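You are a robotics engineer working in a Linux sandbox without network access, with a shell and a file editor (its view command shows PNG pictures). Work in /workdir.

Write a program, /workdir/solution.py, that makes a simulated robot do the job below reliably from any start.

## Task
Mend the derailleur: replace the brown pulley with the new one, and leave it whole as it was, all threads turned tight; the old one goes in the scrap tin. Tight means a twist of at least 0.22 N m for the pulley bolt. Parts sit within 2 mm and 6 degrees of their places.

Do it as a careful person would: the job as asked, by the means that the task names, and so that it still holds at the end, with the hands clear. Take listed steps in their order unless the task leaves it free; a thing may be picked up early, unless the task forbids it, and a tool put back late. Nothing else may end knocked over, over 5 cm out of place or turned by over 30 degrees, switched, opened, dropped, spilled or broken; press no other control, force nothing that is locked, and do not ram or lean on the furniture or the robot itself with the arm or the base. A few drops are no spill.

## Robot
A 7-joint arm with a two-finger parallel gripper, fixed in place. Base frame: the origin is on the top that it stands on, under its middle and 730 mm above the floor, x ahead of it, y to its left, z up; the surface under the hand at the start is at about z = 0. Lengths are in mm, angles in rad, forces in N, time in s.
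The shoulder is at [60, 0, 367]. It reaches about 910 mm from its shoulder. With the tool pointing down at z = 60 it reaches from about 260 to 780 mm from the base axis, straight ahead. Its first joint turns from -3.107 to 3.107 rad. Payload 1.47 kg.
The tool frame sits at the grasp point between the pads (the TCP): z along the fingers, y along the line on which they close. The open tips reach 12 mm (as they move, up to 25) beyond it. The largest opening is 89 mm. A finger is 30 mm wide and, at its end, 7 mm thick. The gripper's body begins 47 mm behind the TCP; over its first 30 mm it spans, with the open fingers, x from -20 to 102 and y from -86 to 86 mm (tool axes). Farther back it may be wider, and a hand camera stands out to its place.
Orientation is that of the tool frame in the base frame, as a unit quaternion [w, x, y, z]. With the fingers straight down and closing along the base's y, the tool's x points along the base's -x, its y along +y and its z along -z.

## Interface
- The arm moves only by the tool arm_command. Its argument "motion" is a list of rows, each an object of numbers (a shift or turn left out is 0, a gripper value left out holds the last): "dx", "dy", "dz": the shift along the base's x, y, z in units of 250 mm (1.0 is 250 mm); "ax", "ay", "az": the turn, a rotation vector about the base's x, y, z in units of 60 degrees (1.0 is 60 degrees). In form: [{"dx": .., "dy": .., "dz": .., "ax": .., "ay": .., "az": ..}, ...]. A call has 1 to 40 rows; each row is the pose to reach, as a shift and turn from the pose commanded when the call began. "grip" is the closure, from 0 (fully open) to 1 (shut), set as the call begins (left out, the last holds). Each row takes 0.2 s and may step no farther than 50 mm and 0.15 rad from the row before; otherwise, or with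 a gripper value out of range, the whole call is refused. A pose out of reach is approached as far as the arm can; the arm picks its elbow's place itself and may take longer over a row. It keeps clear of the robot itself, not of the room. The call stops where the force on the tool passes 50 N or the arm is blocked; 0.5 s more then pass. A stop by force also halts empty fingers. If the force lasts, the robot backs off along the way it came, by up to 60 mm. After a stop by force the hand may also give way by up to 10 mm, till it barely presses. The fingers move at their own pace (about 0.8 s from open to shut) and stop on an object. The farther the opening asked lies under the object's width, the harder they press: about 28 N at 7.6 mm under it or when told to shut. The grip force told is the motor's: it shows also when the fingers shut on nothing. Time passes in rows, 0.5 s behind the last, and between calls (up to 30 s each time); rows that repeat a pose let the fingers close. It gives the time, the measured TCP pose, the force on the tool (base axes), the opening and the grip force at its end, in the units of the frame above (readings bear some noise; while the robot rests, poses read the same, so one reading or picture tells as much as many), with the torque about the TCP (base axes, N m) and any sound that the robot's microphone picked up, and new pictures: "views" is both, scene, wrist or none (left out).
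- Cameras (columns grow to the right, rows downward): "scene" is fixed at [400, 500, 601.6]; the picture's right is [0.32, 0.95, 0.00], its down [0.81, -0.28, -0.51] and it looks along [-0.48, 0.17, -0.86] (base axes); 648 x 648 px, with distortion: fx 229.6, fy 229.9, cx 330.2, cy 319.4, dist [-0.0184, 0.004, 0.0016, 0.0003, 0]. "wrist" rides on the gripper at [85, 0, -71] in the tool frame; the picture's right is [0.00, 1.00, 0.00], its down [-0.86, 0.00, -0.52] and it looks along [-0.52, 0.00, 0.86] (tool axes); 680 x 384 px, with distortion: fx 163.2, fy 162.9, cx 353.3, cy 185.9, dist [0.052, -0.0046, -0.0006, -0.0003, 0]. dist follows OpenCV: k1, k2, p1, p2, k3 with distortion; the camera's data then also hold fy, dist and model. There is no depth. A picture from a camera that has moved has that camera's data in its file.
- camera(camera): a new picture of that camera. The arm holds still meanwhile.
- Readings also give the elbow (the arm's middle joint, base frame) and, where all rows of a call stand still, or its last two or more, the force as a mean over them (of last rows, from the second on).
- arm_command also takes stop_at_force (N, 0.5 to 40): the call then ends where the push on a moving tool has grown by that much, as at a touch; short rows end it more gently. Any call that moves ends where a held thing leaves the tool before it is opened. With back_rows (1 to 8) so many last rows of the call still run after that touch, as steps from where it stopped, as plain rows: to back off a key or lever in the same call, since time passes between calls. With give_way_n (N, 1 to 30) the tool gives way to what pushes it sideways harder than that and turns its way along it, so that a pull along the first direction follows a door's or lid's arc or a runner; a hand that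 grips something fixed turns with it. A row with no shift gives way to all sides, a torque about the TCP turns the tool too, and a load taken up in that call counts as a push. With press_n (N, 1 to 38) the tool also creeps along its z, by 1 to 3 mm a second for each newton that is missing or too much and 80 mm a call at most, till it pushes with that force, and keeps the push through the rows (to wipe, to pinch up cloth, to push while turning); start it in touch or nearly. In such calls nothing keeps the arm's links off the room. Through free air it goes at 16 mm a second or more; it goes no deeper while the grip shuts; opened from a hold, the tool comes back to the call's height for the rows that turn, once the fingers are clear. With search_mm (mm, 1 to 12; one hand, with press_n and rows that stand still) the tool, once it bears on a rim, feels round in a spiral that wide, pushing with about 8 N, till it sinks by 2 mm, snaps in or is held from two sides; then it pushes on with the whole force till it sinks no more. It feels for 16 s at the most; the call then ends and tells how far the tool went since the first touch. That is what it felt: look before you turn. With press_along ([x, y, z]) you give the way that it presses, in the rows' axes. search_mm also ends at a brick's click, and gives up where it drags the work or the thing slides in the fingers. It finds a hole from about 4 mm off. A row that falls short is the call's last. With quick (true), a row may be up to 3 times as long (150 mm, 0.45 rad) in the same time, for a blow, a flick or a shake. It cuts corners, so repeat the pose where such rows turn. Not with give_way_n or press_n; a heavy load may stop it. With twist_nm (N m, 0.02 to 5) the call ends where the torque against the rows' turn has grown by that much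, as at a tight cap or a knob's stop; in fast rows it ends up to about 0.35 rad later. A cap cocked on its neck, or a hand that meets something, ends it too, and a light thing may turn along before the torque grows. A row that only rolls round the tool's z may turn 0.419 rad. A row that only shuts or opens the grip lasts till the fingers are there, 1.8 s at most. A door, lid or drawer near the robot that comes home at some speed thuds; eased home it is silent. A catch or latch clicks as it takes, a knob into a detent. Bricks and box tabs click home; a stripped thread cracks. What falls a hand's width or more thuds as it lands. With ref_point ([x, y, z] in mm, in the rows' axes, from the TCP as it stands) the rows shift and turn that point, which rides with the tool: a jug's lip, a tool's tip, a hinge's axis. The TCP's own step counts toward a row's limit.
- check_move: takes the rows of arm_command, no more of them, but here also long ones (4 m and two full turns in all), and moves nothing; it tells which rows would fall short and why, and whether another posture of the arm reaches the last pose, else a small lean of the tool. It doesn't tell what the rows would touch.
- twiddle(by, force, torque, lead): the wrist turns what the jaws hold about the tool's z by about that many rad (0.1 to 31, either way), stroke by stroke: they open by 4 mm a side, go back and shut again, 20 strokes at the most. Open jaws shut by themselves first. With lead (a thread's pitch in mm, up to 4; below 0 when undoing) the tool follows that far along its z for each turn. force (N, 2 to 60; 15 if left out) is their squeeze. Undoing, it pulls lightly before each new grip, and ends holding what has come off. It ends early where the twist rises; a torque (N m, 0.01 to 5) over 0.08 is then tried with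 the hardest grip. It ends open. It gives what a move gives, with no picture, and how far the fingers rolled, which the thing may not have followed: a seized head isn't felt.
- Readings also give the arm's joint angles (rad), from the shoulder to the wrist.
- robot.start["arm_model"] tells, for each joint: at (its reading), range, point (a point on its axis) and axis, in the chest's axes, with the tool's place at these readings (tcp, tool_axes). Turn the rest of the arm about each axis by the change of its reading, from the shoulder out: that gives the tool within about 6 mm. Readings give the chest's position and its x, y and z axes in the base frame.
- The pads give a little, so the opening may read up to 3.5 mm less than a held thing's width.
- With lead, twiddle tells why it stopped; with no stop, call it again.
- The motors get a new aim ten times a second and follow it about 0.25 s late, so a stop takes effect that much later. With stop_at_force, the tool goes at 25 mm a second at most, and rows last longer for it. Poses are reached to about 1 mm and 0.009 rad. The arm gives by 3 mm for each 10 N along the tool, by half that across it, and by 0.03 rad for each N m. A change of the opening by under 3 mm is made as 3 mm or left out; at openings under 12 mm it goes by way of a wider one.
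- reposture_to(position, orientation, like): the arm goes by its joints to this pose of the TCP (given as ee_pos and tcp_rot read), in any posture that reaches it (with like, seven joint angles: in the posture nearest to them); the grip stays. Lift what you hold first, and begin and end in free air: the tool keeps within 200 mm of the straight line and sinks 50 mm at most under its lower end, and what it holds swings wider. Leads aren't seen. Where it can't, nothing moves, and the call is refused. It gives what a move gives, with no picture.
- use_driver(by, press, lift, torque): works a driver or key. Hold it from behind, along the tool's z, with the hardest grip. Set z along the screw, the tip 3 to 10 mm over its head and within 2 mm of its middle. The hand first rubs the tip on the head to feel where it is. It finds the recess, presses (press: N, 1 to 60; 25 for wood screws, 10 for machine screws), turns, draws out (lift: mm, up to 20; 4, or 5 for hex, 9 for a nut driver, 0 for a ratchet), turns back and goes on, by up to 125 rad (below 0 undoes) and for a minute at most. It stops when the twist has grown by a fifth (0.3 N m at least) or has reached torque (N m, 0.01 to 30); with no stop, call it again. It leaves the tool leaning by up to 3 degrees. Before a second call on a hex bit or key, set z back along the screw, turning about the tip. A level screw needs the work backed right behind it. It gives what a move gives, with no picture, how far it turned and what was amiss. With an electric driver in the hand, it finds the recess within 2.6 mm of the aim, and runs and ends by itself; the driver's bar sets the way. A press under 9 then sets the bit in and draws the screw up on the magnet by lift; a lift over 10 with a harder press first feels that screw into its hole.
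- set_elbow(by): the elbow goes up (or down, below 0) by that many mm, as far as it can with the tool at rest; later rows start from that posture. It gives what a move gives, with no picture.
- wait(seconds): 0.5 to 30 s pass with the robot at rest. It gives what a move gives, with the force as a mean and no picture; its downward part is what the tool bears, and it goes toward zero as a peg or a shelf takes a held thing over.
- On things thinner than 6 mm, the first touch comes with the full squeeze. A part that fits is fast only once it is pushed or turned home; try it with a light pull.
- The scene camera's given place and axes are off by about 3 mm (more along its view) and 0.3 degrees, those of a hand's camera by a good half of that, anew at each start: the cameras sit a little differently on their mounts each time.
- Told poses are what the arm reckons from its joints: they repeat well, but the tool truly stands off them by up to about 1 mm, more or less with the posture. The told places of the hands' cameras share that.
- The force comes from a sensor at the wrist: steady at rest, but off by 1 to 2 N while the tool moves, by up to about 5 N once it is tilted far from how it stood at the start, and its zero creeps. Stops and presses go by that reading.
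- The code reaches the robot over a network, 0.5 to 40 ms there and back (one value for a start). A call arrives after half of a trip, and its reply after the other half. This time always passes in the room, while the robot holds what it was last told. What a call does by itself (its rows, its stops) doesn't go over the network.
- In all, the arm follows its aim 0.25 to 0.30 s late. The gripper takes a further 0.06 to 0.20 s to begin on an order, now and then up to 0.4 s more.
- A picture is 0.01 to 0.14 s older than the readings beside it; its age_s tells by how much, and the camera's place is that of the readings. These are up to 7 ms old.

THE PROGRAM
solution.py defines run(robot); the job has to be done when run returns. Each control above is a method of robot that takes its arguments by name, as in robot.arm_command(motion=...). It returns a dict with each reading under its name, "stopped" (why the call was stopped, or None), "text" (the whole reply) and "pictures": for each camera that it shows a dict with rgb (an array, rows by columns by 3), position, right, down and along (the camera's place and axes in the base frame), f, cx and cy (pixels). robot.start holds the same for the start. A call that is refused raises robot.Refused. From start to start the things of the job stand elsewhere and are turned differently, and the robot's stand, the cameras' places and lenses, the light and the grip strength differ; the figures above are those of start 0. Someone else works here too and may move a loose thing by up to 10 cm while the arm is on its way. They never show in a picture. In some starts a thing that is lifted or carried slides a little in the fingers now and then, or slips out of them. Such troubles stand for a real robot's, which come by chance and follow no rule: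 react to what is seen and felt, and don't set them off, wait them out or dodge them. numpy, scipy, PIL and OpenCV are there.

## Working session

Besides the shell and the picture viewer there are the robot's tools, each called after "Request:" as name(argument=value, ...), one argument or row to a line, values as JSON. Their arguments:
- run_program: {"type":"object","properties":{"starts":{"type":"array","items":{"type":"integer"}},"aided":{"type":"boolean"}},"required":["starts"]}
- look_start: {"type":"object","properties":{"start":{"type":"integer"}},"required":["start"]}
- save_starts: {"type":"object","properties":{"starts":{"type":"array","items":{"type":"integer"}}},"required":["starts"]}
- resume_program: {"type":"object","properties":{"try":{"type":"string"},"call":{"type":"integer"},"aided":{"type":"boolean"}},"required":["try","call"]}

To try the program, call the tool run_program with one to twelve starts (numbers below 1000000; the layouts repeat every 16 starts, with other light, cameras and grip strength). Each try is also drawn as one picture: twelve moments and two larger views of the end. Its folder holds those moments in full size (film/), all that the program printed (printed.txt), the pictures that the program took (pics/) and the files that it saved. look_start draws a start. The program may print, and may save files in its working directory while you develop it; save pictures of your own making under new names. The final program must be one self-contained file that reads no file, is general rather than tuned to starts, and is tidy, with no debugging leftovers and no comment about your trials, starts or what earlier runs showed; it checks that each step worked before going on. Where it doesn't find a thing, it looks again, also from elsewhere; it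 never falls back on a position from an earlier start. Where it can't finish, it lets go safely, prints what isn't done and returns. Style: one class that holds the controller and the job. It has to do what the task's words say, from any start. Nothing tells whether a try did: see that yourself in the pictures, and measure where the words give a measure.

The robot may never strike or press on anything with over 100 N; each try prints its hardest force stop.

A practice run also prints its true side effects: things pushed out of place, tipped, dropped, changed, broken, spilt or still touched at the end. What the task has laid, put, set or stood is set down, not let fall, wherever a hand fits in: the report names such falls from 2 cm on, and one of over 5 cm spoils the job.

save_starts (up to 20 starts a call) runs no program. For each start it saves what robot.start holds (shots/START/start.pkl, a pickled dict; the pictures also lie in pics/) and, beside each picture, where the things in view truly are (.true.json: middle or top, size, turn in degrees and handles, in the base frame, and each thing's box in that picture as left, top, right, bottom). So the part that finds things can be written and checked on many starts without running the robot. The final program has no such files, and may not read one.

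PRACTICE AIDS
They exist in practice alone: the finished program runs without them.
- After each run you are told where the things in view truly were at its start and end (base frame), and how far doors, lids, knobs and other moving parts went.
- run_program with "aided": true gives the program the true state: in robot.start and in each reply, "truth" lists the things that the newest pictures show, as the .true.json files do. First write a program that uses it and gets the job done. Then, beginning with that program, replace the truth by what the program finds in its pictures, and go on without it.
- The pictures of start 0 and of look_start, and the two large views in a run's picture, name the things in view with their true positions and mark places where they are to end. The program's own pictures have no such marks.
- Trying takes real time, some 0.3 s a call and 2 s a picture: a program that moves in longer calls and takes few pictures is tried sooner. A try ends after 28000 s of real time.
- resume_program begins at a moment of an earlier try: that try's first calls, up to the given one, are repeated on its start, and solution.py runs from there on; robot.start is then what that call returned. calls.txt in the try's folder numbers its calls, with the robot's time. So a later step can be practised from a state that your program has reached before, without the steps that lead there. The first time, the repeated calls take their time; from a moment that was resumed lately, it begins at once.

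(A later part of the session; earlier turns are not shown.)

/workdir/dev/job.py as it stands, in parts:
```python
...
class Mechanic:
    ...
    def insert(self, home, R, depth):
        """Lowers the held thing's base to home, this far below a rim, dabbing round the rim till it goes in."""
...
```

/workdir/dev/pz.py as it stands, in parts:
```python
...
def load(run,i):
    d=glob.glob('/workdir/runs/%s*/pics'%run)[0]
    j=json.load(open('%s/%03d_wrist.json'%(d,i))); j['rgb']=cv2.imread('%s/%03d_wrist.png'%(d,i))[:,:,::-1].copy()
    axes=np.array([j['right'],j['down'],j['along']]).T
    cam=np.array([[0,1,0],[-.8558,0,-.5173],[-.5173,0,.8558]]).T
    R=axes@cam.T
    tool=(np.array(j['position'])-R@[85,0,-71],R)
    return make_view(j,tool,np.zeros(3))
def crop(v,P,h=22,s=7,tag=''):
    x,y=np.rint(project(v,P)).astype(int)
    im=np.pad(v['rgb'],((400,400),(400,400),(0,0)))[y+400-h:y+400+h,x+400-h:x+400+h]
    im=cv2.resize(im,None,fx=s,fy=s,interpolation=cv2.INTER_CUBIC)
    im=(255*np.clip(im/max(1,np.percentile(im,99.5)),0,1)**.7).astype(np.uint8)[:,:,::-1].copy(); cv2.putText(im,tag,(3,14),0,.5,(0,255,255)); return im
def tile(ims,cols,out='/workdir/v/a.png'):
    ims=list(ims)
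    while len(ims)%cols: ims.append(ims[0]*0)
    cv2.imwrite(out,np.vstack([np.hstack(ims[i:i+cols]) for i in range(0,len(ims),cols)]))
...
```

Request:
resume_program(
  try="050_start97",
  call=249,
)

```text
start 97: the program ran to its end; ended at 1240 s after 271 calls; force stops 0; side effects: none; picture: runs/060_start97/film.png
truly, at the start (base frame, mm): black pulley middle [339.0, 453.0, 68.0], turned 135.0 degrees; new pulley middle [265.0, 668.0, 23.0], turned 135.0 degrees; cage plate middle [314.0, 477.0, 77.0], turned 135.0 degrees; pulley bolt middle [339.0, 453.0, 70.0], turned 135.0 degrees; pulley bolt middle [290.0, 501.0, 70.0], turned 135.0 degrees; brown pulley middle [290.0, 501.0, 68.0], turned 135.0 degrees; scrap tin top [527.0, 379.0, 13.0], turned 135.0 degrees; derailleur leaflet middle [217.0, 242.0, 133.0], turned 135.0 degrees; scrap tin middle [527.0, 379.0, 21.0], turned 135.0 degrees
truly, at the end (base frame, mm): black pulley middle [338.0, 453.0, 68.0], turned 137.0 degrees; new pulley middle [290.0, 502.0, 68.0], turned 135.0 degrees; cage plate middle [314.0, 478.0, 77.0], turned 135.0 degrees; brown pulley middle [525.0, 379.0, 17.0], turned 35.0 degrees; scrap tin top [527.0, 379.0, 13.0], turned 135.0 degrees; tee handle hex key middle [151.0, 597.0, 58.0], turned 135.0 degrees; repair board middle [343.0, 506.0, 22.0], turned 135.0 degrees; clamped derailleur middle [320.0, 448.0, 38.0], turned 135.0 degrees; derailleur leaflet middle [217.0, 242.0, 133.0], turned 135.0 degrees
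Trying again: the bolt slipped out of the fingers
Trying again: the bolt slipped out of the fingers
The pulley is replaced and both bolts are tight.
```

```bash
cd /workdir; d=$(ls -d runs/* | tail -1); echo $d; grep -E "STEP|dropped|dab|feel|RETRY|SLIP|find bolt|twiddle|match head|limit|Error" $d/log.txt | cut -c1-150
```

```text
runs/060_start97
0/-1 === STEP 10 bolt_to_cage [1.00] t 604.10
13/1 === dropped bolt 0.25
16/1 SLIP the bolt slipped out of the fingers [343.9 560.7 148.4]
19/3 match head 0.50 [290.5 501.4] [-0.07 0.12] -0.00
39/7 find bolt 0.87 fallen bolt [361.1 567.1 9.69]
74/12 dab fallen bolt [-0.21 -0.23 -1.47] [0.20 -0.40 0.00]
78/12 === STEP 11 run_bolt_in [1.00] t 731.00
81/13 match head 0.95 [288.8 501.4] [1.04 1.39] -0.00
87/13 twiddle 791.30  38.50 [0.65 -0.31 37.1] 14.30 14.00
89/13 twiddle 844.00  37.10 [0.65 -0.51 36.6] 14.30 14.00
98/13 feel [288.8 501.3 83.0] 79.89 [-1.10 -1.80 3.80]
99/13 === STEP 12 bolt_to_cage [-1.00] t 857.00
112/15 === dropped bolt 0.30
115/15 SLIP the bolt slipped out of the fingers [377.5 519.5 148.9]
118/17 match head 0.43 [339.1 453.5] [-0.01 -0.22] 0.00
138/21 find bolt 0.82 fallen bolt [360.0 562.8 9.96]
142/23 find bolt 0.82 fallen bolt [360.0 562.8 9.96]
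146/25 find bolt 0.92 fallen bolt [359.3 562.9 9.67]
181/30 dab fallen bolt [-0.44 -0.12 -1.44] [0.10 -0.90 0.30]
185/30 === STEP 13 run_bolt_in [-1.00] t 1008.00
188/31 match head 0.95 [337.9 452.9] [0.28 0.92] -0.00
194/31 twiddle 1068.80  37.80 [0.51 -0.11 35.4] 14.00 14.00
196/31 twiddle 1136.60  36.90 [-0.09 0.29 36.7] 14.30 14.00
205/31 feel [337.3 452.9 83.0] 79.89 [-0.80 -2.10 4.70]
206/31 === STEP 14 tighten [1.00] t 1149.90
237/35 === STEP 15 tighten [-1.00] t 1190.50
257/37 === STEP 16 return_key [] t 1218.30
267/39 dab key [-0.15 0.16 0.35] [-0.10 -2.30 4.40]
```

```bash
cd /workdir; python3 dev/final.py; cp solution.py dev/solution_final_d.py; diff dev/solution_final_b.py solution.py; grep -n -E "open\(|pickle|\.log\(|truth" solution.py
```

```text
unused in search {'score'}
1302 lines
296c296,298
<     """The nearest place to wanted where the bare board lies clear on both sides of a stroke of +-axis, or None."""
---
>     """The nearest place to wanted where the bare board lies clear on both sides of a stroke of +-axis, or None.
> 
>     The board is what has the commonest hue round there."""
300,301c302,303
<     grey = seen & (norm(hue, axis=2) < 0.25)
<     if not grey.any():
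---
>     near = seen & (norm(points - wanted, axis=2) < 100)
>     if not near.any():
303,304c305,308
<     bare = (seen & (norm(hue - np.median(hue[grey], 0), axis=2) < 0.08)
<             & (np.abs(log[..., 1] - np.median(log[grey, 1])) < 0.5))
---
>     samples = hue[near][::16]
>     board = samples[np.argmax(np.sum(norm(samples[:, None] - samples, axis=2) < 0.04, 1))]
>     bare = seen & (norm(hue - board, axis=2) < 0.08)
>     bare &= np.abs(log[..., 1] - np.median(log[bare & near, 1])) < 0.5
481c485,490
<         self.reply = self.robot.arm_command(motion=[{}], grip=float(np.clip(1 - width / 89, 0, 1)))
---
>         """Moves the fingers, once more if a jolt has halted them."""
>         for _ in range(2):
>             self.reply = self.robot.arm_command(motion=[{}], grip=float(np.clip(1 - width / 89, 0, 1)))
>             if not self.reply["stopped"]:
>                 break
>             self.aim, self.landings = self.tool, 0
1092c1101,1102
<             return self.stand_up(spot(cage, end * AXLE, 0, 75 - 6.5), self.cage_yaw(0.75 * (end - 1)), 6.5)
---
>             # Any deeper, and the leaning fingertips would tip the loose plate.
>             return self.stand_up(spot(cage, end * AXLE, 0, 75 - 4), self.cage_yaw(0.75 * (end - 1)), 4)
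168:                log=np.log(cv2.GaussianBlur(level, (0, 0), 0.7) + 0.15))
```

Request:
run_program(
  starts=[121,122,123,124,125,126,127,128,129,130,131,132],
)

```text
start 121: the program ran to its end; ended at 977 s after 383 calls; force stops 0; side effects: none; picture: runs/061_start121/film.png
truly, at the start (base frame, mm): black pulley middle [339.0, 453.0, 68.0], turned 135.0 degrees; new pulley middle [265.0, 668.0, 23.0], turned 135.0 degrees; cage plate middle [314.0, 477.0, 77.0], turned 135.0 degrees; pulley bolt middle [339.0, 453.0, 70.0], turned 135.0 degrees; pulley bolt middle [290.0, 501.0, 70.0], turned 135.0 degrees; brown pulley middle [290.0, 501.0, 68.0], turned 135.0 degrees; scrap tin top [527.0, 379.0, 13.0], turned 135.0 degrees; derailleur leaflet middle [230.0, 222.0, 133.0], turned 137.0 degrees; clamped derailleur middle [320.0, 447.0, 38.0], turned 135.0 degrees; scrap tin middle [527.0, 379.0, 21.0], turned 135.0 degrees; repair board middle [343.0, 506.0, 22.0], turned 135.0 degrees
truly, at the end (base frame, mm): black pulley middle [338.0, 454.0, 68.0], turned 135.0 degrees; new pulley middle [290.0, 502.0, 68.0], turned 135.0 degrees; cage plate middle [314.0, 478.0, 77.0], turned 135.0 degrees; pulley bolt middle [291.0, 502.0, 70.0], turned 83.0 degrees; brown pulley middle [526.0, 379.0, 17.0], turned 36.0 degrees; scrap tin top [527.0, 379.0, 13.0], turned 135.0 degrees; tee handle hex key middle [152.0, 598.0, 58.0], turned 135.0 degrees; repair board middle [343.0, 506.0, 22.0], turned 135.0 degrees; clamped derailleur middle [320.0, 448.0, 38.0], turned 135.0 degrees; derailleur leaflet middle [230.0, 222.0, 133.0], turned 137.0 degrees
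The pulley is replaced and both bolts are tight.

start 122: the program ran to its end; ended at 1239 s after 505 calls; force stops 0; side effects: none; picture: runs/061_start122/film.png
truly, at the start (base frame, mm): black pulley middle [339.0, 383.0, 68.0], turned 135.0 degrees; new pulley middle [265.0, 598.0, 23.0], turned 135.0 degrees; cage plate middle [315.0, 407.0, 77.0], turned 135.0 degrees; pulley bolt middle [339.0, 383.0, 70.0], turned 135.0 degrees; pulley bolt middle [290.0, 431.0, 70.0], turned 135.0 degrees; brown pulley middle [290.0, 431.0, 68.0], turned 135.0 degrees; scrap tin top [527.0, 308.0, 13.0], turned 135.0 degrees; derailleur leaflet middle [271.0, 66.0, 133.0], turned 120.0 degrees; scrap tin middle [527.0, 308.0, 21.0], turned 135.0 degrees; clamped derailleur middle [320.0, 377.0, 38.0], turned 135.0 degrees; repair board middle [343.0, 435.0, 22.0], turned 135.0 degrees
truly, at the end (base frame, mm): black pulley middle [340.0, 383.0, 68.0], turned 138.0 degrees; new pulley middle [292.0, 432.0, 68.0], turned 134.0 degrees; cage plate middle [315.0, 408.0, 77.0], turned 134.0 degrees; brown pulley middle [527.0, 308.0, 17.0], turned 19.0 degrees; scrap tin top [527.0, 308.0, 13.0], turned 135.0 degrees; tee handle hex key middle [153.0, 528.0, 58.0], turned 134.0 degrees; repair board middle [343.0, 435.0, 22.0], turned 135.0 degrees; clamped derailleur middle [321.0, 377.0, 38.0], turned 134.0 degrees
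Trying again: the bolt slipped out of the fingers
The pulley is replaced and both bolts are tight.

start 123: the program ran to its end; ended at 1112 s after 433 calls; force stops 0; side effects: none; picture: runs/061_start123/film.png
truly, at the start (base frame, mm): black pulley middle [339.0, 453.0, 68.0], turned 135.0 degrees; new pulley middle [265.0, 668.0, 23.0], turned 135.0 degrees; cage plate middle [314.0, 477.0, 77.0], turned 135.0 degrees; pulley bolt middle [339.0, 453.0, 70.0], turned 135.0 degrees; pulley bolt middle [290.0, 501.0, 70.0], turned 135.0 degrees; brown pulley middle [290.0, 501.0, 68.0], turned 135.0 degrees; scrap tin top [527.0, 379.0, 13.0], turned 135.0 degrees; derailleur leaflet middle [181.0, 188.0, 133.0], turned 127.0 degrees; clamped derailleur middle [320.0, 447.0, 38.0], turned 135.0 degrees; scrap tin middle [527.0, 379.0, 21.0], turned 135.0 degrees
truly, at the end (base frame, mm): black pulley middle [338.0, 454.0, 68.0], turned 136.0 degrees; new pulley middle [290.0, 502.0, 68.0], turned 138.0 degrees; cage plate middle [314.0, 479.0, 77.0], turned 135.0 degrees; pulley bolt middle [291.0, 502.0, 70.0], turned 54.0 degrees; brown pulley middle [526.0, 380.0, 17.0], turned 34.0 degrees; scrap tin top [527.0, 379.0, 13.0], turned 135.0 degrees; tee handle hex key middle [152.0, 598.0, 58.0], turned 135.0 degrees; repair board middle [343.0, 506.0, 22.0], turned 135.0 degrees; clamped derailleur middle [320.0, 448.0, 38.0], turned 135.0 degrees; derailleur leaflet middle [181.0, 188.0, 133.0], turned 127.0 degrees
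The pulley is replaced and both bolts are tight.

start 124: the program ran to its end; ended at 1056 s after 425 calls; force stops 0; side effects: none; picture: runs/061_start124/film.png
truly, at the start (base frame, mm): black pulley middle [268.0, 524.0, 68.0], turned 135.0 degrees; new pulley middle [194.0, 739.0, 23.0], turned 135.0 degrees; cage plate middle [244.0, 548.0, 77.0], turned 135.0 degrees; pulley bolt middle [268.0, 524.0, 70.0], turned 135.0 degrees; pulley bolt middle [220.0, 572.0, 70.0], turned 135.0 degrees; brown pulley middle [220.0, 572.0, 68.0], turned 135.0 degrees; scrap tin top [456.0, 449.0, 13.0], turned 135.0 degrees; derailleur leaflet middle [132.0, 258.0, 133.0], turned 141.0 degrees; scrap tin middle [456.0, 449.0, 21.0], turned 135.0 degrees
truly, at the end (base frame, mm): black pulley middle [267.0, 525.0, 68.0], turned 139.0 degrees; new pulley middle [219.0, 573.0, 68.0], turned 142.0 degrees; cage plate middle [243.0, 550.0, 77.0], turned 135.0 degrees; brown pulley middle [455.0, 450.0, 17.0], turned 53.0 degrees; scrap tin top [456.0, 449.0, 13.0], turned 135.0 degrees; tee handle hex key middle [82.0, 670.0, 58.0], turned 135.0 degrees; repair board middle [272.0, 577.0, 22.0], turned 135.0 degrees; clamped derailleur middle [249.0, 519.0, 38.0], turned 135.0 degrees; derailleur leaflet middle [132.0, 258.0, 133.0], turned 141.0 degrees
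Trying again: the bolt slipped out of the fingers
The pulley is replaced and both bolts are tight.

start 125: the program ran to its end; ended at 1027 s after 402 calls; force stops 0; side effects: none; picture: runs/061_start125/film.png
truly, at the start (base frame, mm): black pulley middle [303.0, 418.0, 68.0], turned 135.0 degrees; new pulley middle [230.0, 633.0, 23.0], turned 135.0 degrees; cage plate middle [279.0, 442.0, 77.0], turned 135.0 degrees; pulley bolt middle [255.0, 466.0, 70.0], turned 135.0 degrees; brown pulley middle [255.0, 466.0, 68.0], turned 135.0 degrees; scrap tin top [491.0, 343.0, 13.0], turned 135.0 degrees; derailleur leaflet middle [233.0, 177.0, 144.0], turned 110.0 degrees; clamped derailleur middle [285.0, 412.0, 38.0], turned 135.0 degrees; repair board middle [307.0, 470.0, 22.0], turned 135.0 degrees; scrap tin middle [491.0, 343.0, 21.0], turned 135.0 degrees; tee handle hex key middle [118.0, 563.0, 58.0], turned 135.0 degrees
truly, at the end (base frame, mm): black pulley middle [304.0, 419.0, 68.0], turned 136.0 degrees; new pulley middle [256.0, 467.0, 68.0], turned 139.0 degrees; cage plate middle [279.0, 443.0, 77.0], turned 135.0 degrees; pulley bolt middle [256.0, 467.0, 70.0], turned 81.0 degrees; brown pulley middle [491.0, 344.0, 17.0], turned 34.0 degrees; scrap tin top [492.0, 343.0, 13.0], turned 135.0 degrees; tee handle hex key middle [117.0, 563.0, 58.0], turned 135.0 degrees; repair board middle [308.0, 471.0, 22.0], turned 135.0 degrees; clamped derailleur middle [285.0, 412.0, 38.0], turned 135.0 degrees; derailleur leaflet middle [232.0, 176.0, 144.0], turned 110.0 degrees
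The pulley is replaced and both bolts are tight.

start 126: the program ran to its end; ended at 1131 s after 452 calls; force stops 0; side effects: none; picture: runs/061_start126/film.png
truly, at the start (base frame, mm): black pulley middle [268.0, 524.0, 68.0], turned 135.0 degrees; new pulley middle [194.0, 739.0, 23.0], turned 135.0 degrees; cage plate middle [244.0, 548.0, 77.0], turned 135.0 degrees; brown pulley middle [220.0, 572.0, 68.0], turned 135.0 degrees; scrap tin top [456.0, 449.0, 13.0], turned 135.0 degrees; tee handle hex key middle [82.0, 669.0, 58.0], turned 135.0 degrees; derailleur leaflet middle [155.0, 269.0, 133.0], turned 145.0 degrees; clamped derailleur middle [249.0, 518.0, 38.0], turned 135.0 degrees; repair board middle [272.0, 576.0, 22.0], turned 135.0 degrees
truly, at the end (base frame, mm): black pulley middle [268.0, 525.0, 68.0], turned 135.0 degrees; new pulley middle [220.0, 573.0, 68.0], turned 134.0 degrees; cage plate middle [243.0, 549.0, 77.0], turned 135.0 degrees; pulley bolt middle [220.0, 573.0, 70.0], turned -93.0 degrees; brown pulley middle [454.0, 450.0, 17.0], turned 34.0 degrees; scrap tin top [456.0, 449.0, 13.0], turned 135.0 degrees; tee handle hex key middle [80.0, 668.0, 58.0], turned 135.0 degrees; repair board middle [272.0, 577.0, 22.0], turned 135.0 degrees; clamped derailleur middle [249.0, 519.0, 38.0], turned 135.0 degrees; derailleur leaflet middle [155.0, 269.0, 133.0], turned 145.0 degrees
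Trying again: the bolt slipped out of the fingers
The pulley is replaced and both bolts are tight.

start 127: the program ran to its end; ended at 1222 s after 506 calls; force stops 0; side effects: none; picture: runs/061_start127/film.png
truly, at the start (base frame, mm): black pulley middle [268.0, 524.0, 68.0], turned 135.0 degrees; new pulley middle [194.0, 739.0, 23.0], turned 135.0 degrees; cage plate middle [244.0, 548.0, 77.0], turned 135.0 degrees; pulley bolt middle [268.0, 524.0, 70.0], turned 135.0 degrees; pulley bolt middle [220.0, 572.0, 70.0], turned 135.0 degrees; brown pulley middle [220.0, 572.0, 68.0], turned 135.0 degrees; scrap tin top [456.0, 449.0, 13.0], turned 135.0 degrees; derailleur leaflet middle [164.0, 283.0, 133.0], turned 136.0 degrees; clamped derailleur middle [249.0, 518.0, 38.0], turned 135.0 degrees; scrap tin middle [456.0, 449.0, 21.0], turned 135.0 degrees; repair board middle [272.0, 576.0, 22.0], turned 135.0 degrees
truly, at the end (base frame, mm): black pulley middle [269.0, 525.0, 68.0], turned 134.0 degrees; new pulley middle [221.0, 573.0, 68.0], turned 135.0 degrees; cage plate middle [244.0, 550.0, 77.0], turned 135.0 degrees; pulley bolt middle [221.0, 573.0, 70.0], turned 70.0 degrees; brown pulley middle [456.0, 451.0, 17.0], turned 34.0 degrees; scrap tin top [456.0, 450.0, 13.0], turned 135.0 degrees; tee handle hex key middle [80.0, 668.0, 58.0], turned 134.0 degrees; repair board middle [272.0, 577.0, 22.0], turned 135.0 degrees; clamped derailleur middle [250.0, 519.0, 38.0], turned 135.0 degrees; derailleur leaflet middle [164.0, 283.0, 133.0], turned 136.0 degrees
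Trying again: the bolt slipped out of the fingers
The pulley is replaced and both bolts are tight.

start 128: the program ran to its end; ended at 1117 s after 420 calls; force stops 0; side effects: none; picture: runs/061_start128/film.png
truly, at the start (base frame, mm): black pulley middle [232.0, 489.0, 68.0], turned 135.0 degrees; new pulley middle [159.0, 704.0, 23.0], turned 135.0 degrees; cage plate middle [208.0, 513.0, 77.0], turned 135.0 degrees; brown pulley middle [184.0, 537.0, 68.0], turned 135.0 degrees; scrap tin top [421.0, 414.0, 13.0], turned 135.0 degrees; tee handle hex key middle [47.0, 634.0, 58.0], turned 135.0 degrees; derailleur leaflet middle [153.0, 257.0, 133.0], turned 133.0 degrees; clamped derailleur middle [214.0, 483.0, 38.0], turned 135.0 degrees; repair board middle [237.0, 541.0, 22.0], turned 135.0 degrees
truly, at the end (base frame, mm): black pulley middle [233.0, 490.0, 68.0], turned 137.0 degrees; new pulley middle [184.0, 538.0, 68.0], turned 140.0 degrees; cage plate middle [208.0, 514.0, 77.0], turned 135.0 degrees; pulley bolt middle [185.0, 538.0, 70.0], turned 82.0 degrees; brown pulley middle [421.0, 414.0, 17.0], turned 53.0 degrees; scrap tin top [421.0, 414.0, 13.0], turned 135.0 degrees; tee handle hex key middle [45.0, 632.0, 58.0], turned 135.0 degrees; repair board middle [237.0, 541.0, 22.0], turned 135.0 degrees; clamped derailleur middle [214.0, 484.0, 38.0], turned 135.0 degrees; derailleur leaflet middle [153.0, 257.0, 133.0], turned 133.0 degrees
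The pulley is replaced and both bolts are tight.

start 129: the program ran to its end; ended at 1063 s after 402 calls; force stops 0; side effects: none; picture: runs/061_start129/film.png
truly, at the start (base frame, mm): black pulley middle [339.0, 453.0, 68.0], turned 135.0 degrees; new pulley middle [265.0, 668.0, 23.0], turned 135.0 degrees; cage plate middle [315.0, 477.0, 77.0], turned 135.0 degrees; pulley bolt middle [339.0, 453.0, 70.0], turned 135.0 degrees; pulley bolt middle [291.0, 501.0, 70.0], turned 135.0 degrees; brown pulley middle [291.0, 501.0, 68.0], turned 135.0 degrees; scrap tin top [527.0, 378.0, 13.0], turned 135.0 degrees; derailleur leaflet middle [217.0, 242.0, 133.0], turned 135.0 degrees; scrap tin middle [527.0, 378.0, 21.0], turned 135.0 degrees; clamped derailleur middle [320.0, 447.0, 38.0], turned 135.0 degrees
truly, at the end (base frame, mm): black pulley middle [339.0, 454.0, 68.0], turned 133.0 degrees; new pulley middle [291.0, 502.0, 68.0], turned 137.0 degrees; cage plate middle [314.0, 479.0, 77.0], turned 135.0 degrees; pulley bolt middle [291.0, 502.0, 70.0], turned 86.0 degrees; brown pulley middle [527.0, 380.0, 17.0], turned 35.0 degrees; scrap tin top [527.0, 379.0, 13.0], turned 135.0 degrees; tee handle hex key middle [154.0, 598.0, 58.0], turned 135.0 degrees; repair board middle [343.0, 506.0, 22.0], turned 135.0 degrees; clamped derailleur middle [320.0, 448.0, 38.0], turned 135.0 degrees; derailleur leaflet middle [217.0, 242.0, 133.0], turned 135.0 degrees
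The pulley is replaced and both bolts are tight.

start 130: the program ran to its end; ended at 999 s after 394 calls; force stops 0; side effects: none; picture: runs/061_start130/film.png
truly, at the start (base frame, mm): black pulley middle [268.0, 524.0, 68.0], turned 135.0 degrees; new pulley middle [194.0, 739.0, 23.0], turned 135.0 degrees; cage plate middle [244.0, 548.0, 77.0], turned 135.0 degrees; pulley bolt middle [268.0, 524.0, 70.0], turned 135.0 degrees; brown pulley middle [220.0, 572.0, 68.0], turned 135.0 degrees; scrap tin top [456.0, 449.0, 13.0], turned 135.0 degrees; scrap tin middle [456.0, 449.0, 21.0], turned 135.0 degrees; derailleur leaflet middle [179.0, 256.0, 133.0], turned 135.0 degrees; clamped derailleur middle [249.0, 518.0, 38.0], turned 135.0 degrees
truly, at the end (base frame, mm): black pulley middle [268.0, 524.0, 68.0], turned 134.0 degrees; new pulley middle [220.0, 573.0, 68.0], turned 136.0 degrees; cage plate middle [243.0, 549.0, 77.0], turned 135.0 degrees; brown pulley middle [455.0, 450.0, 17.0], turned 56.0 degrees; scrap tin top [456.0, 449.0, 13.0], turned 135.0 degrees; tee handle hex key middle [82.0, 669.0, 58.0], turned 135.0 degrees; repair board middle [272.0, 577.0, 22.0], turned 135.0 degrees; clamped derailleur middle [249.0, 519.0, 38.0], turned 135.0 degrees; derailleur leaflet middle [179.0, 256.0, 133.0], turned 135.0 degrees
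The pulley is replaced and both bolts are tight.

start 131: the program ran to its end; ended at 1022 s after 400 calls; force stops 0; side effects: none; picture: runs/061_start131/film.png
truly, at the start (base frame, mm): black pulley middle [268.0, 524.0, 68.0], turned 135.0 degrees; new pulley middle [194.0, 739.0, 23.0], turned 135.0 degrees; cage plate middle [244.0, 548.0, 77.0], turned 135.0 degrees; pulley bolt middle [268.0, 524.0, 70.0], turned 135.0 degrees; pulley bolt middle [220.0, 572.0, 70.0], turned 135.0 degrees; brown pulley middle [220.0, 572.0, 68.0], turned 135.0 degrees; scrap tin top [456.0, 449.0, 13.0], turned 135.0 degrees; derailleur leaflet middle [135.0, 270.0, 133.0], turned 130.0 degrees; clamped derailleur middle [249.0, 518.0, 38.0], turned 135.0 degrees; scrap tin middle [456.0, 449.0, 21.0], turned 135.0 degrees; repair board middle [272.0, 576.0, 22.0], turned 135.0 degrees; tee handle hex key middle [82.0, 669.0, 58.0], turned 135.0 degrees
truly, at the end (base frame, mm): black pulley middle [268.0, 525.0, 68.0], turned 136.0 degrees; new pulley middle [220.0, 573.0, 68.0], turned 137.0 degrees; cage plate middle [244.0, 549.0, 77.0], turned 135.0 degrees; pulley bolt middle [221.0, 573.0, 70.0], turned 81.0 degrees; brown pulley middle [454.0, 450.0, 17.0], turned 54.0 degrees; scrap tin top [456.0, 449.0, 13.0], turned 135.0 degrees; tee handle hex key middle [82.0, 670.0, 58.0], turned 134.0 degrees; repair board middle [272.0, 577.0, 22.0], turned 135.0 degrees; clamped derailleur middle [250.0, 519.0, 38.0], turned 135.0 degrees; derailleur leaflet middle [135.0, 270.0, 133.0], turned 130.0 degrees
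The pulley is replaced and both bolts are tight.

start 132: the program ran to its end; ended at 1016 s after 400 calls; force stops 0; side effects: none; picture: runs/061_start132/film.png
truly, at the start (base frame, mm): black pulley middle [303.0, 489.0, 68.0], turned 135.0 degrees; new pulley middle [230.0, 704.0, 23.0], turned 135.0 degrees; cage plate middle [279.0, 513.0, 77.0], turned 135.0 degrees; brown pulley middle [255.0, 537.0, 68.0], turned 135.0 degrees; scrap tin top [491.0, 414.0, 13.0], turned 135.0 degrees; derailleur leaflet middle [172.0, 238.0, 133.0], turned 144.0 degrees; tee handle hex key middle [117.0, 634.0, 58.0], turned 135.0 degrees; linen napkin middle [-438.0, 625.0, 131.0], its own corners [[-443.0, 393.0, 132.0], [-225.0, 605.0, 134.0], [-430.0, 834.0, 131.0], [-648.0, 622.0, 131.0]], 100% lying open
truly, at the end (base frame, mm): black pulley middle [303.0, 490.0, 68.0], turned 134.0 degrees; new pulley middle [255.0, 538.0, 68.0], turned 137.0 degrees; cage plate middle [279.0, 514.0, 77.0], turned 135.0 degrees; pulley bolt middle [255.0, 538.0, 70.0], turned 83.0 degrees; brown pulley middle [492.0, 414.0, 17.0], turned 35.0 degrees; scrap tin top [491.0, 414.0, 13.0], turned 135.0 degrees; tee handle hex key middle [116.0, 632.0, 58.0], turned 135.0 degrees; repair board middle [307.0, 541.0, 22.0], turned 135.0 degrees; clamped derailleur middle [285.0, 484.0, 38.0], turned 135.0 degrees; derailleur leaflet middle [172.0, 238.0, 133.0], turned 144.0 degrees
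Trying again: the plate slipped out of the fingers
The pulley is replaced and both bolts are tight.
```

```bash
cd /workdir; cat dev/pz.py; ls runs/061_start122/film runs/061_start122; ls runs/061_start122/pics | tail -12
```

```text
"""pz.py RUN x,y,z idx,idx,... [half] [scale]: crops of a run's pictures round a point"""
import sys,json,glob; sys.path.insert(0,'dev')
import numpy as np, cv2
from vis import *
def load(run,i):
    d=glob.glob('/workdir/runs/%s*/pics'%run)[0]
    j=json.load(open('%s/%03d_wrist.json'%(d,i))); j['rgb']=cv2.imread('%s/%03d_wrist.png'%(d,i))[:,:,::-1].copy()
    axes=np.array([j['right'],j['down'],j['along']]).T
    cam=np.array([[0,1,0],[-.8558,0,-.5173],[-.5173,0,.8558]]).T
    R=axes@cam.T
    tool=(np.array(j['position'])-R@[85,0,-71],R)
    return make_view(j,tool,np.zeros(3))
def crop(v,P,h=22,s=7,tag=''):
    x,y=np.rint(project(v,P)).astype(int)
    im=np.pad(v['rgb'],((400,400),(400,400),(0,0)))[y+400-h:y+400+h,x+400-h:x+400+h]
    im=cv2.resize(im,None,fx=s,fy=s,interpolation=cv2.INTER_CUBIC)
    im=(255*np.clip(im/max(1,np.percentile(im,99.5)),0,1)**.7).astype(np.uint8)[:,:,::-1].copy(); cv2.putText(im,tag,(3,14),0,.5,(0,255,255)); return im
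def tile(ims,cols,out='/workdir/v/a.png'):
    ims=list(ims)
    while len(ims)%cols: ims.append(ims[0]*0)
    cv2.imwrite(out,np.vstack([np.hstack(ims[i:i+cols]) for i in range(0,len(ims),cols)]))
if __name__=='__main__':
    P=np.array([float(a) for a in sys.argv[2].split(',')]); idx=[int(a) for a in sys.argv[3].split(',')]
    h=int(sys.argv[4]) if len(sys.argv)>4 else 22; s=int(sys.argv[5]) if len(sys.argv)>5 else 6
    tile([crop(load(sys.argv[1],i),P,h,s,str(i)) for i in idx],min(len(idx),1400//(2*h*s)))
runs/061_start122:
calls.txt
film
film.png
pics
printed.txt
solution.py

runs/061_start122/film:
00_0s.png
01_25s.png
02_49s.png
03_83s.png
04_108s.png
05_137s.png
06_275s.png
07_345s.png
08_525s.png
09_752s.png
10_980s.png
11_1239s.png
494_wrist.json
494_wrist.png
497_wrist.json
497_wrist.png
517_wrist.json
517_wrist.png
520_wrist.json
520_wrist.png
540_wrist.json
540_wrist.png
543_wrist.json
543_wrist.png
```

View /workdir/runs/061_start122/film.png

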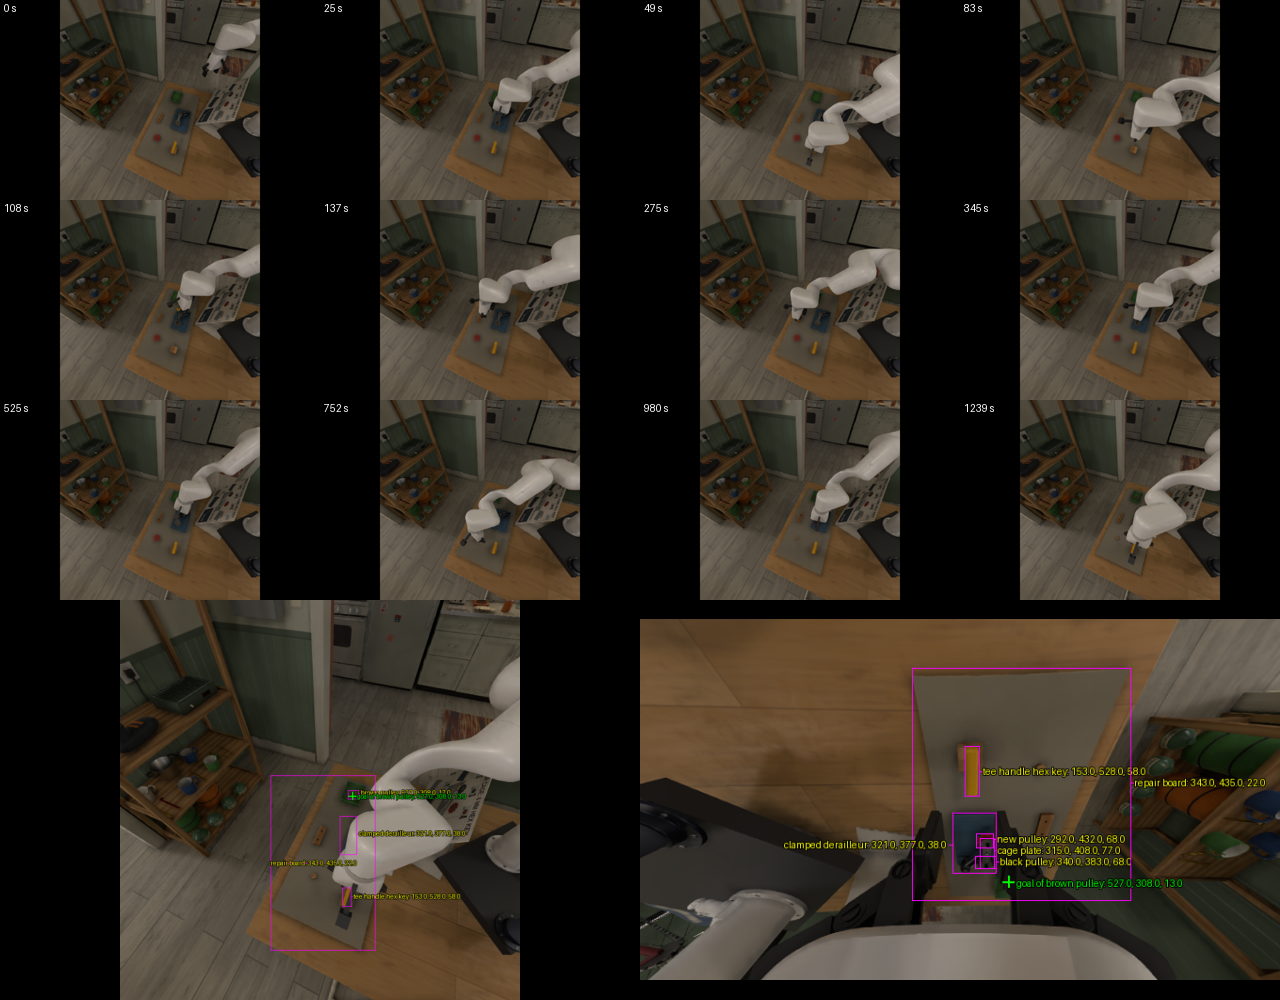

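```bash
cd /workdir; cat > dev/ends.py <<'EOF'
import sys,glob,os; sys.path.insert(0,'dev')
from pz import *
C={121:(314,478),122:(315,408),123:(314,479),124:(243,550),125:(279,443),126:(243,549),127:(244,550),128:(208,514),129:(314,479),130:(243,549),131:(244,549),132:(279,514)}
ims=[]
for s,c in C.items():
    run='061_start%d'%s
    idx=sorted(int(os.path.basename(f)[:3]) for f in glob.glob('runs/%s/pics/*_wrist.png'%run))
    for i in (idx[-3],idx[-2]):
        ims.append(crop(load(run,i),np.array([*c,72.]),75 if i==idx[-3] else 50,2 if i==idx[-3] else 3,'%d/%d'%(s,i)))
tile(ims[0::2],4,'v/a.png'); tile(ims[1::2],4,'v/b.png')
EOF
python3 dev/ends.py
```

```text
(no output)
```

View /workdir/v/a.png

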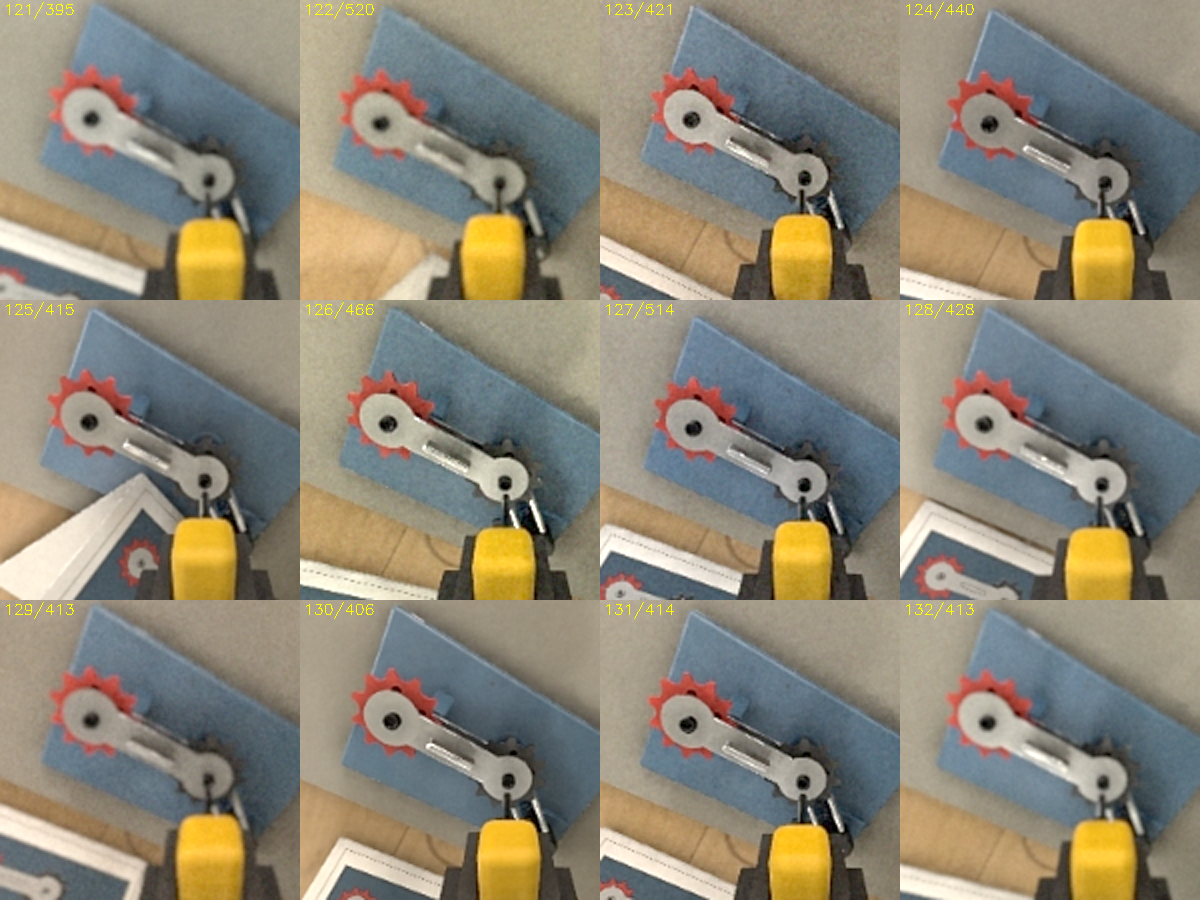

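View /workdir/v/b.png

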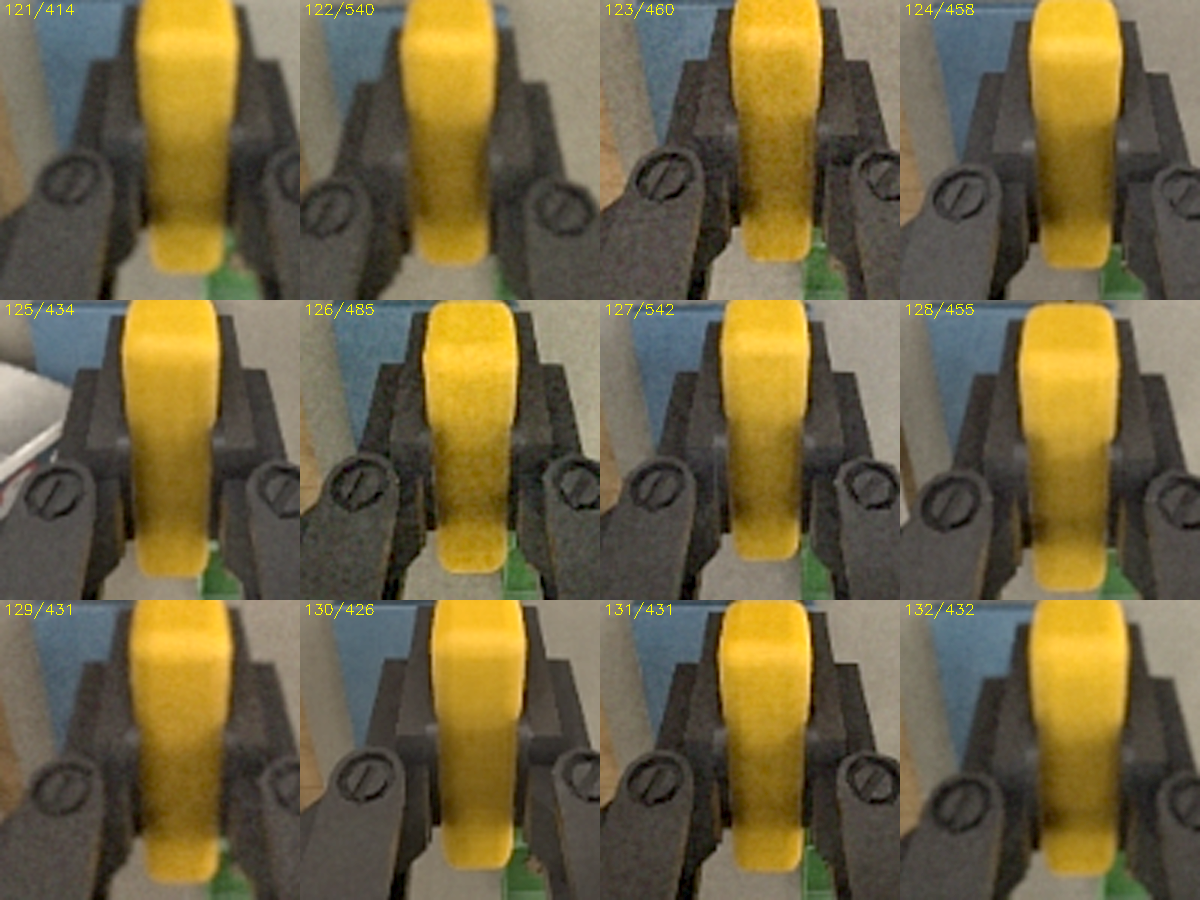

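```bash
cd /workdir; cmp solution.py runs/061_start132/solution.py && echo same; python3 -m py_compile solution.py && echo compiles; grep -n -E "^(import|from|class|def run)" solution.py; grep -c -E "open\(|pickle|truth" solution.py; grep -l "slipped" runs/061_*/printed.txt | wc -l; grep -L "both bolts are tight" runs/061_*/printed.txt
```

```text
same
compiles
7:import cv2
8:import numpy as np
9:from scipy.spatial.transform import Rotation
403:class Mechanic:
1301:def run(robot):
0
5
```

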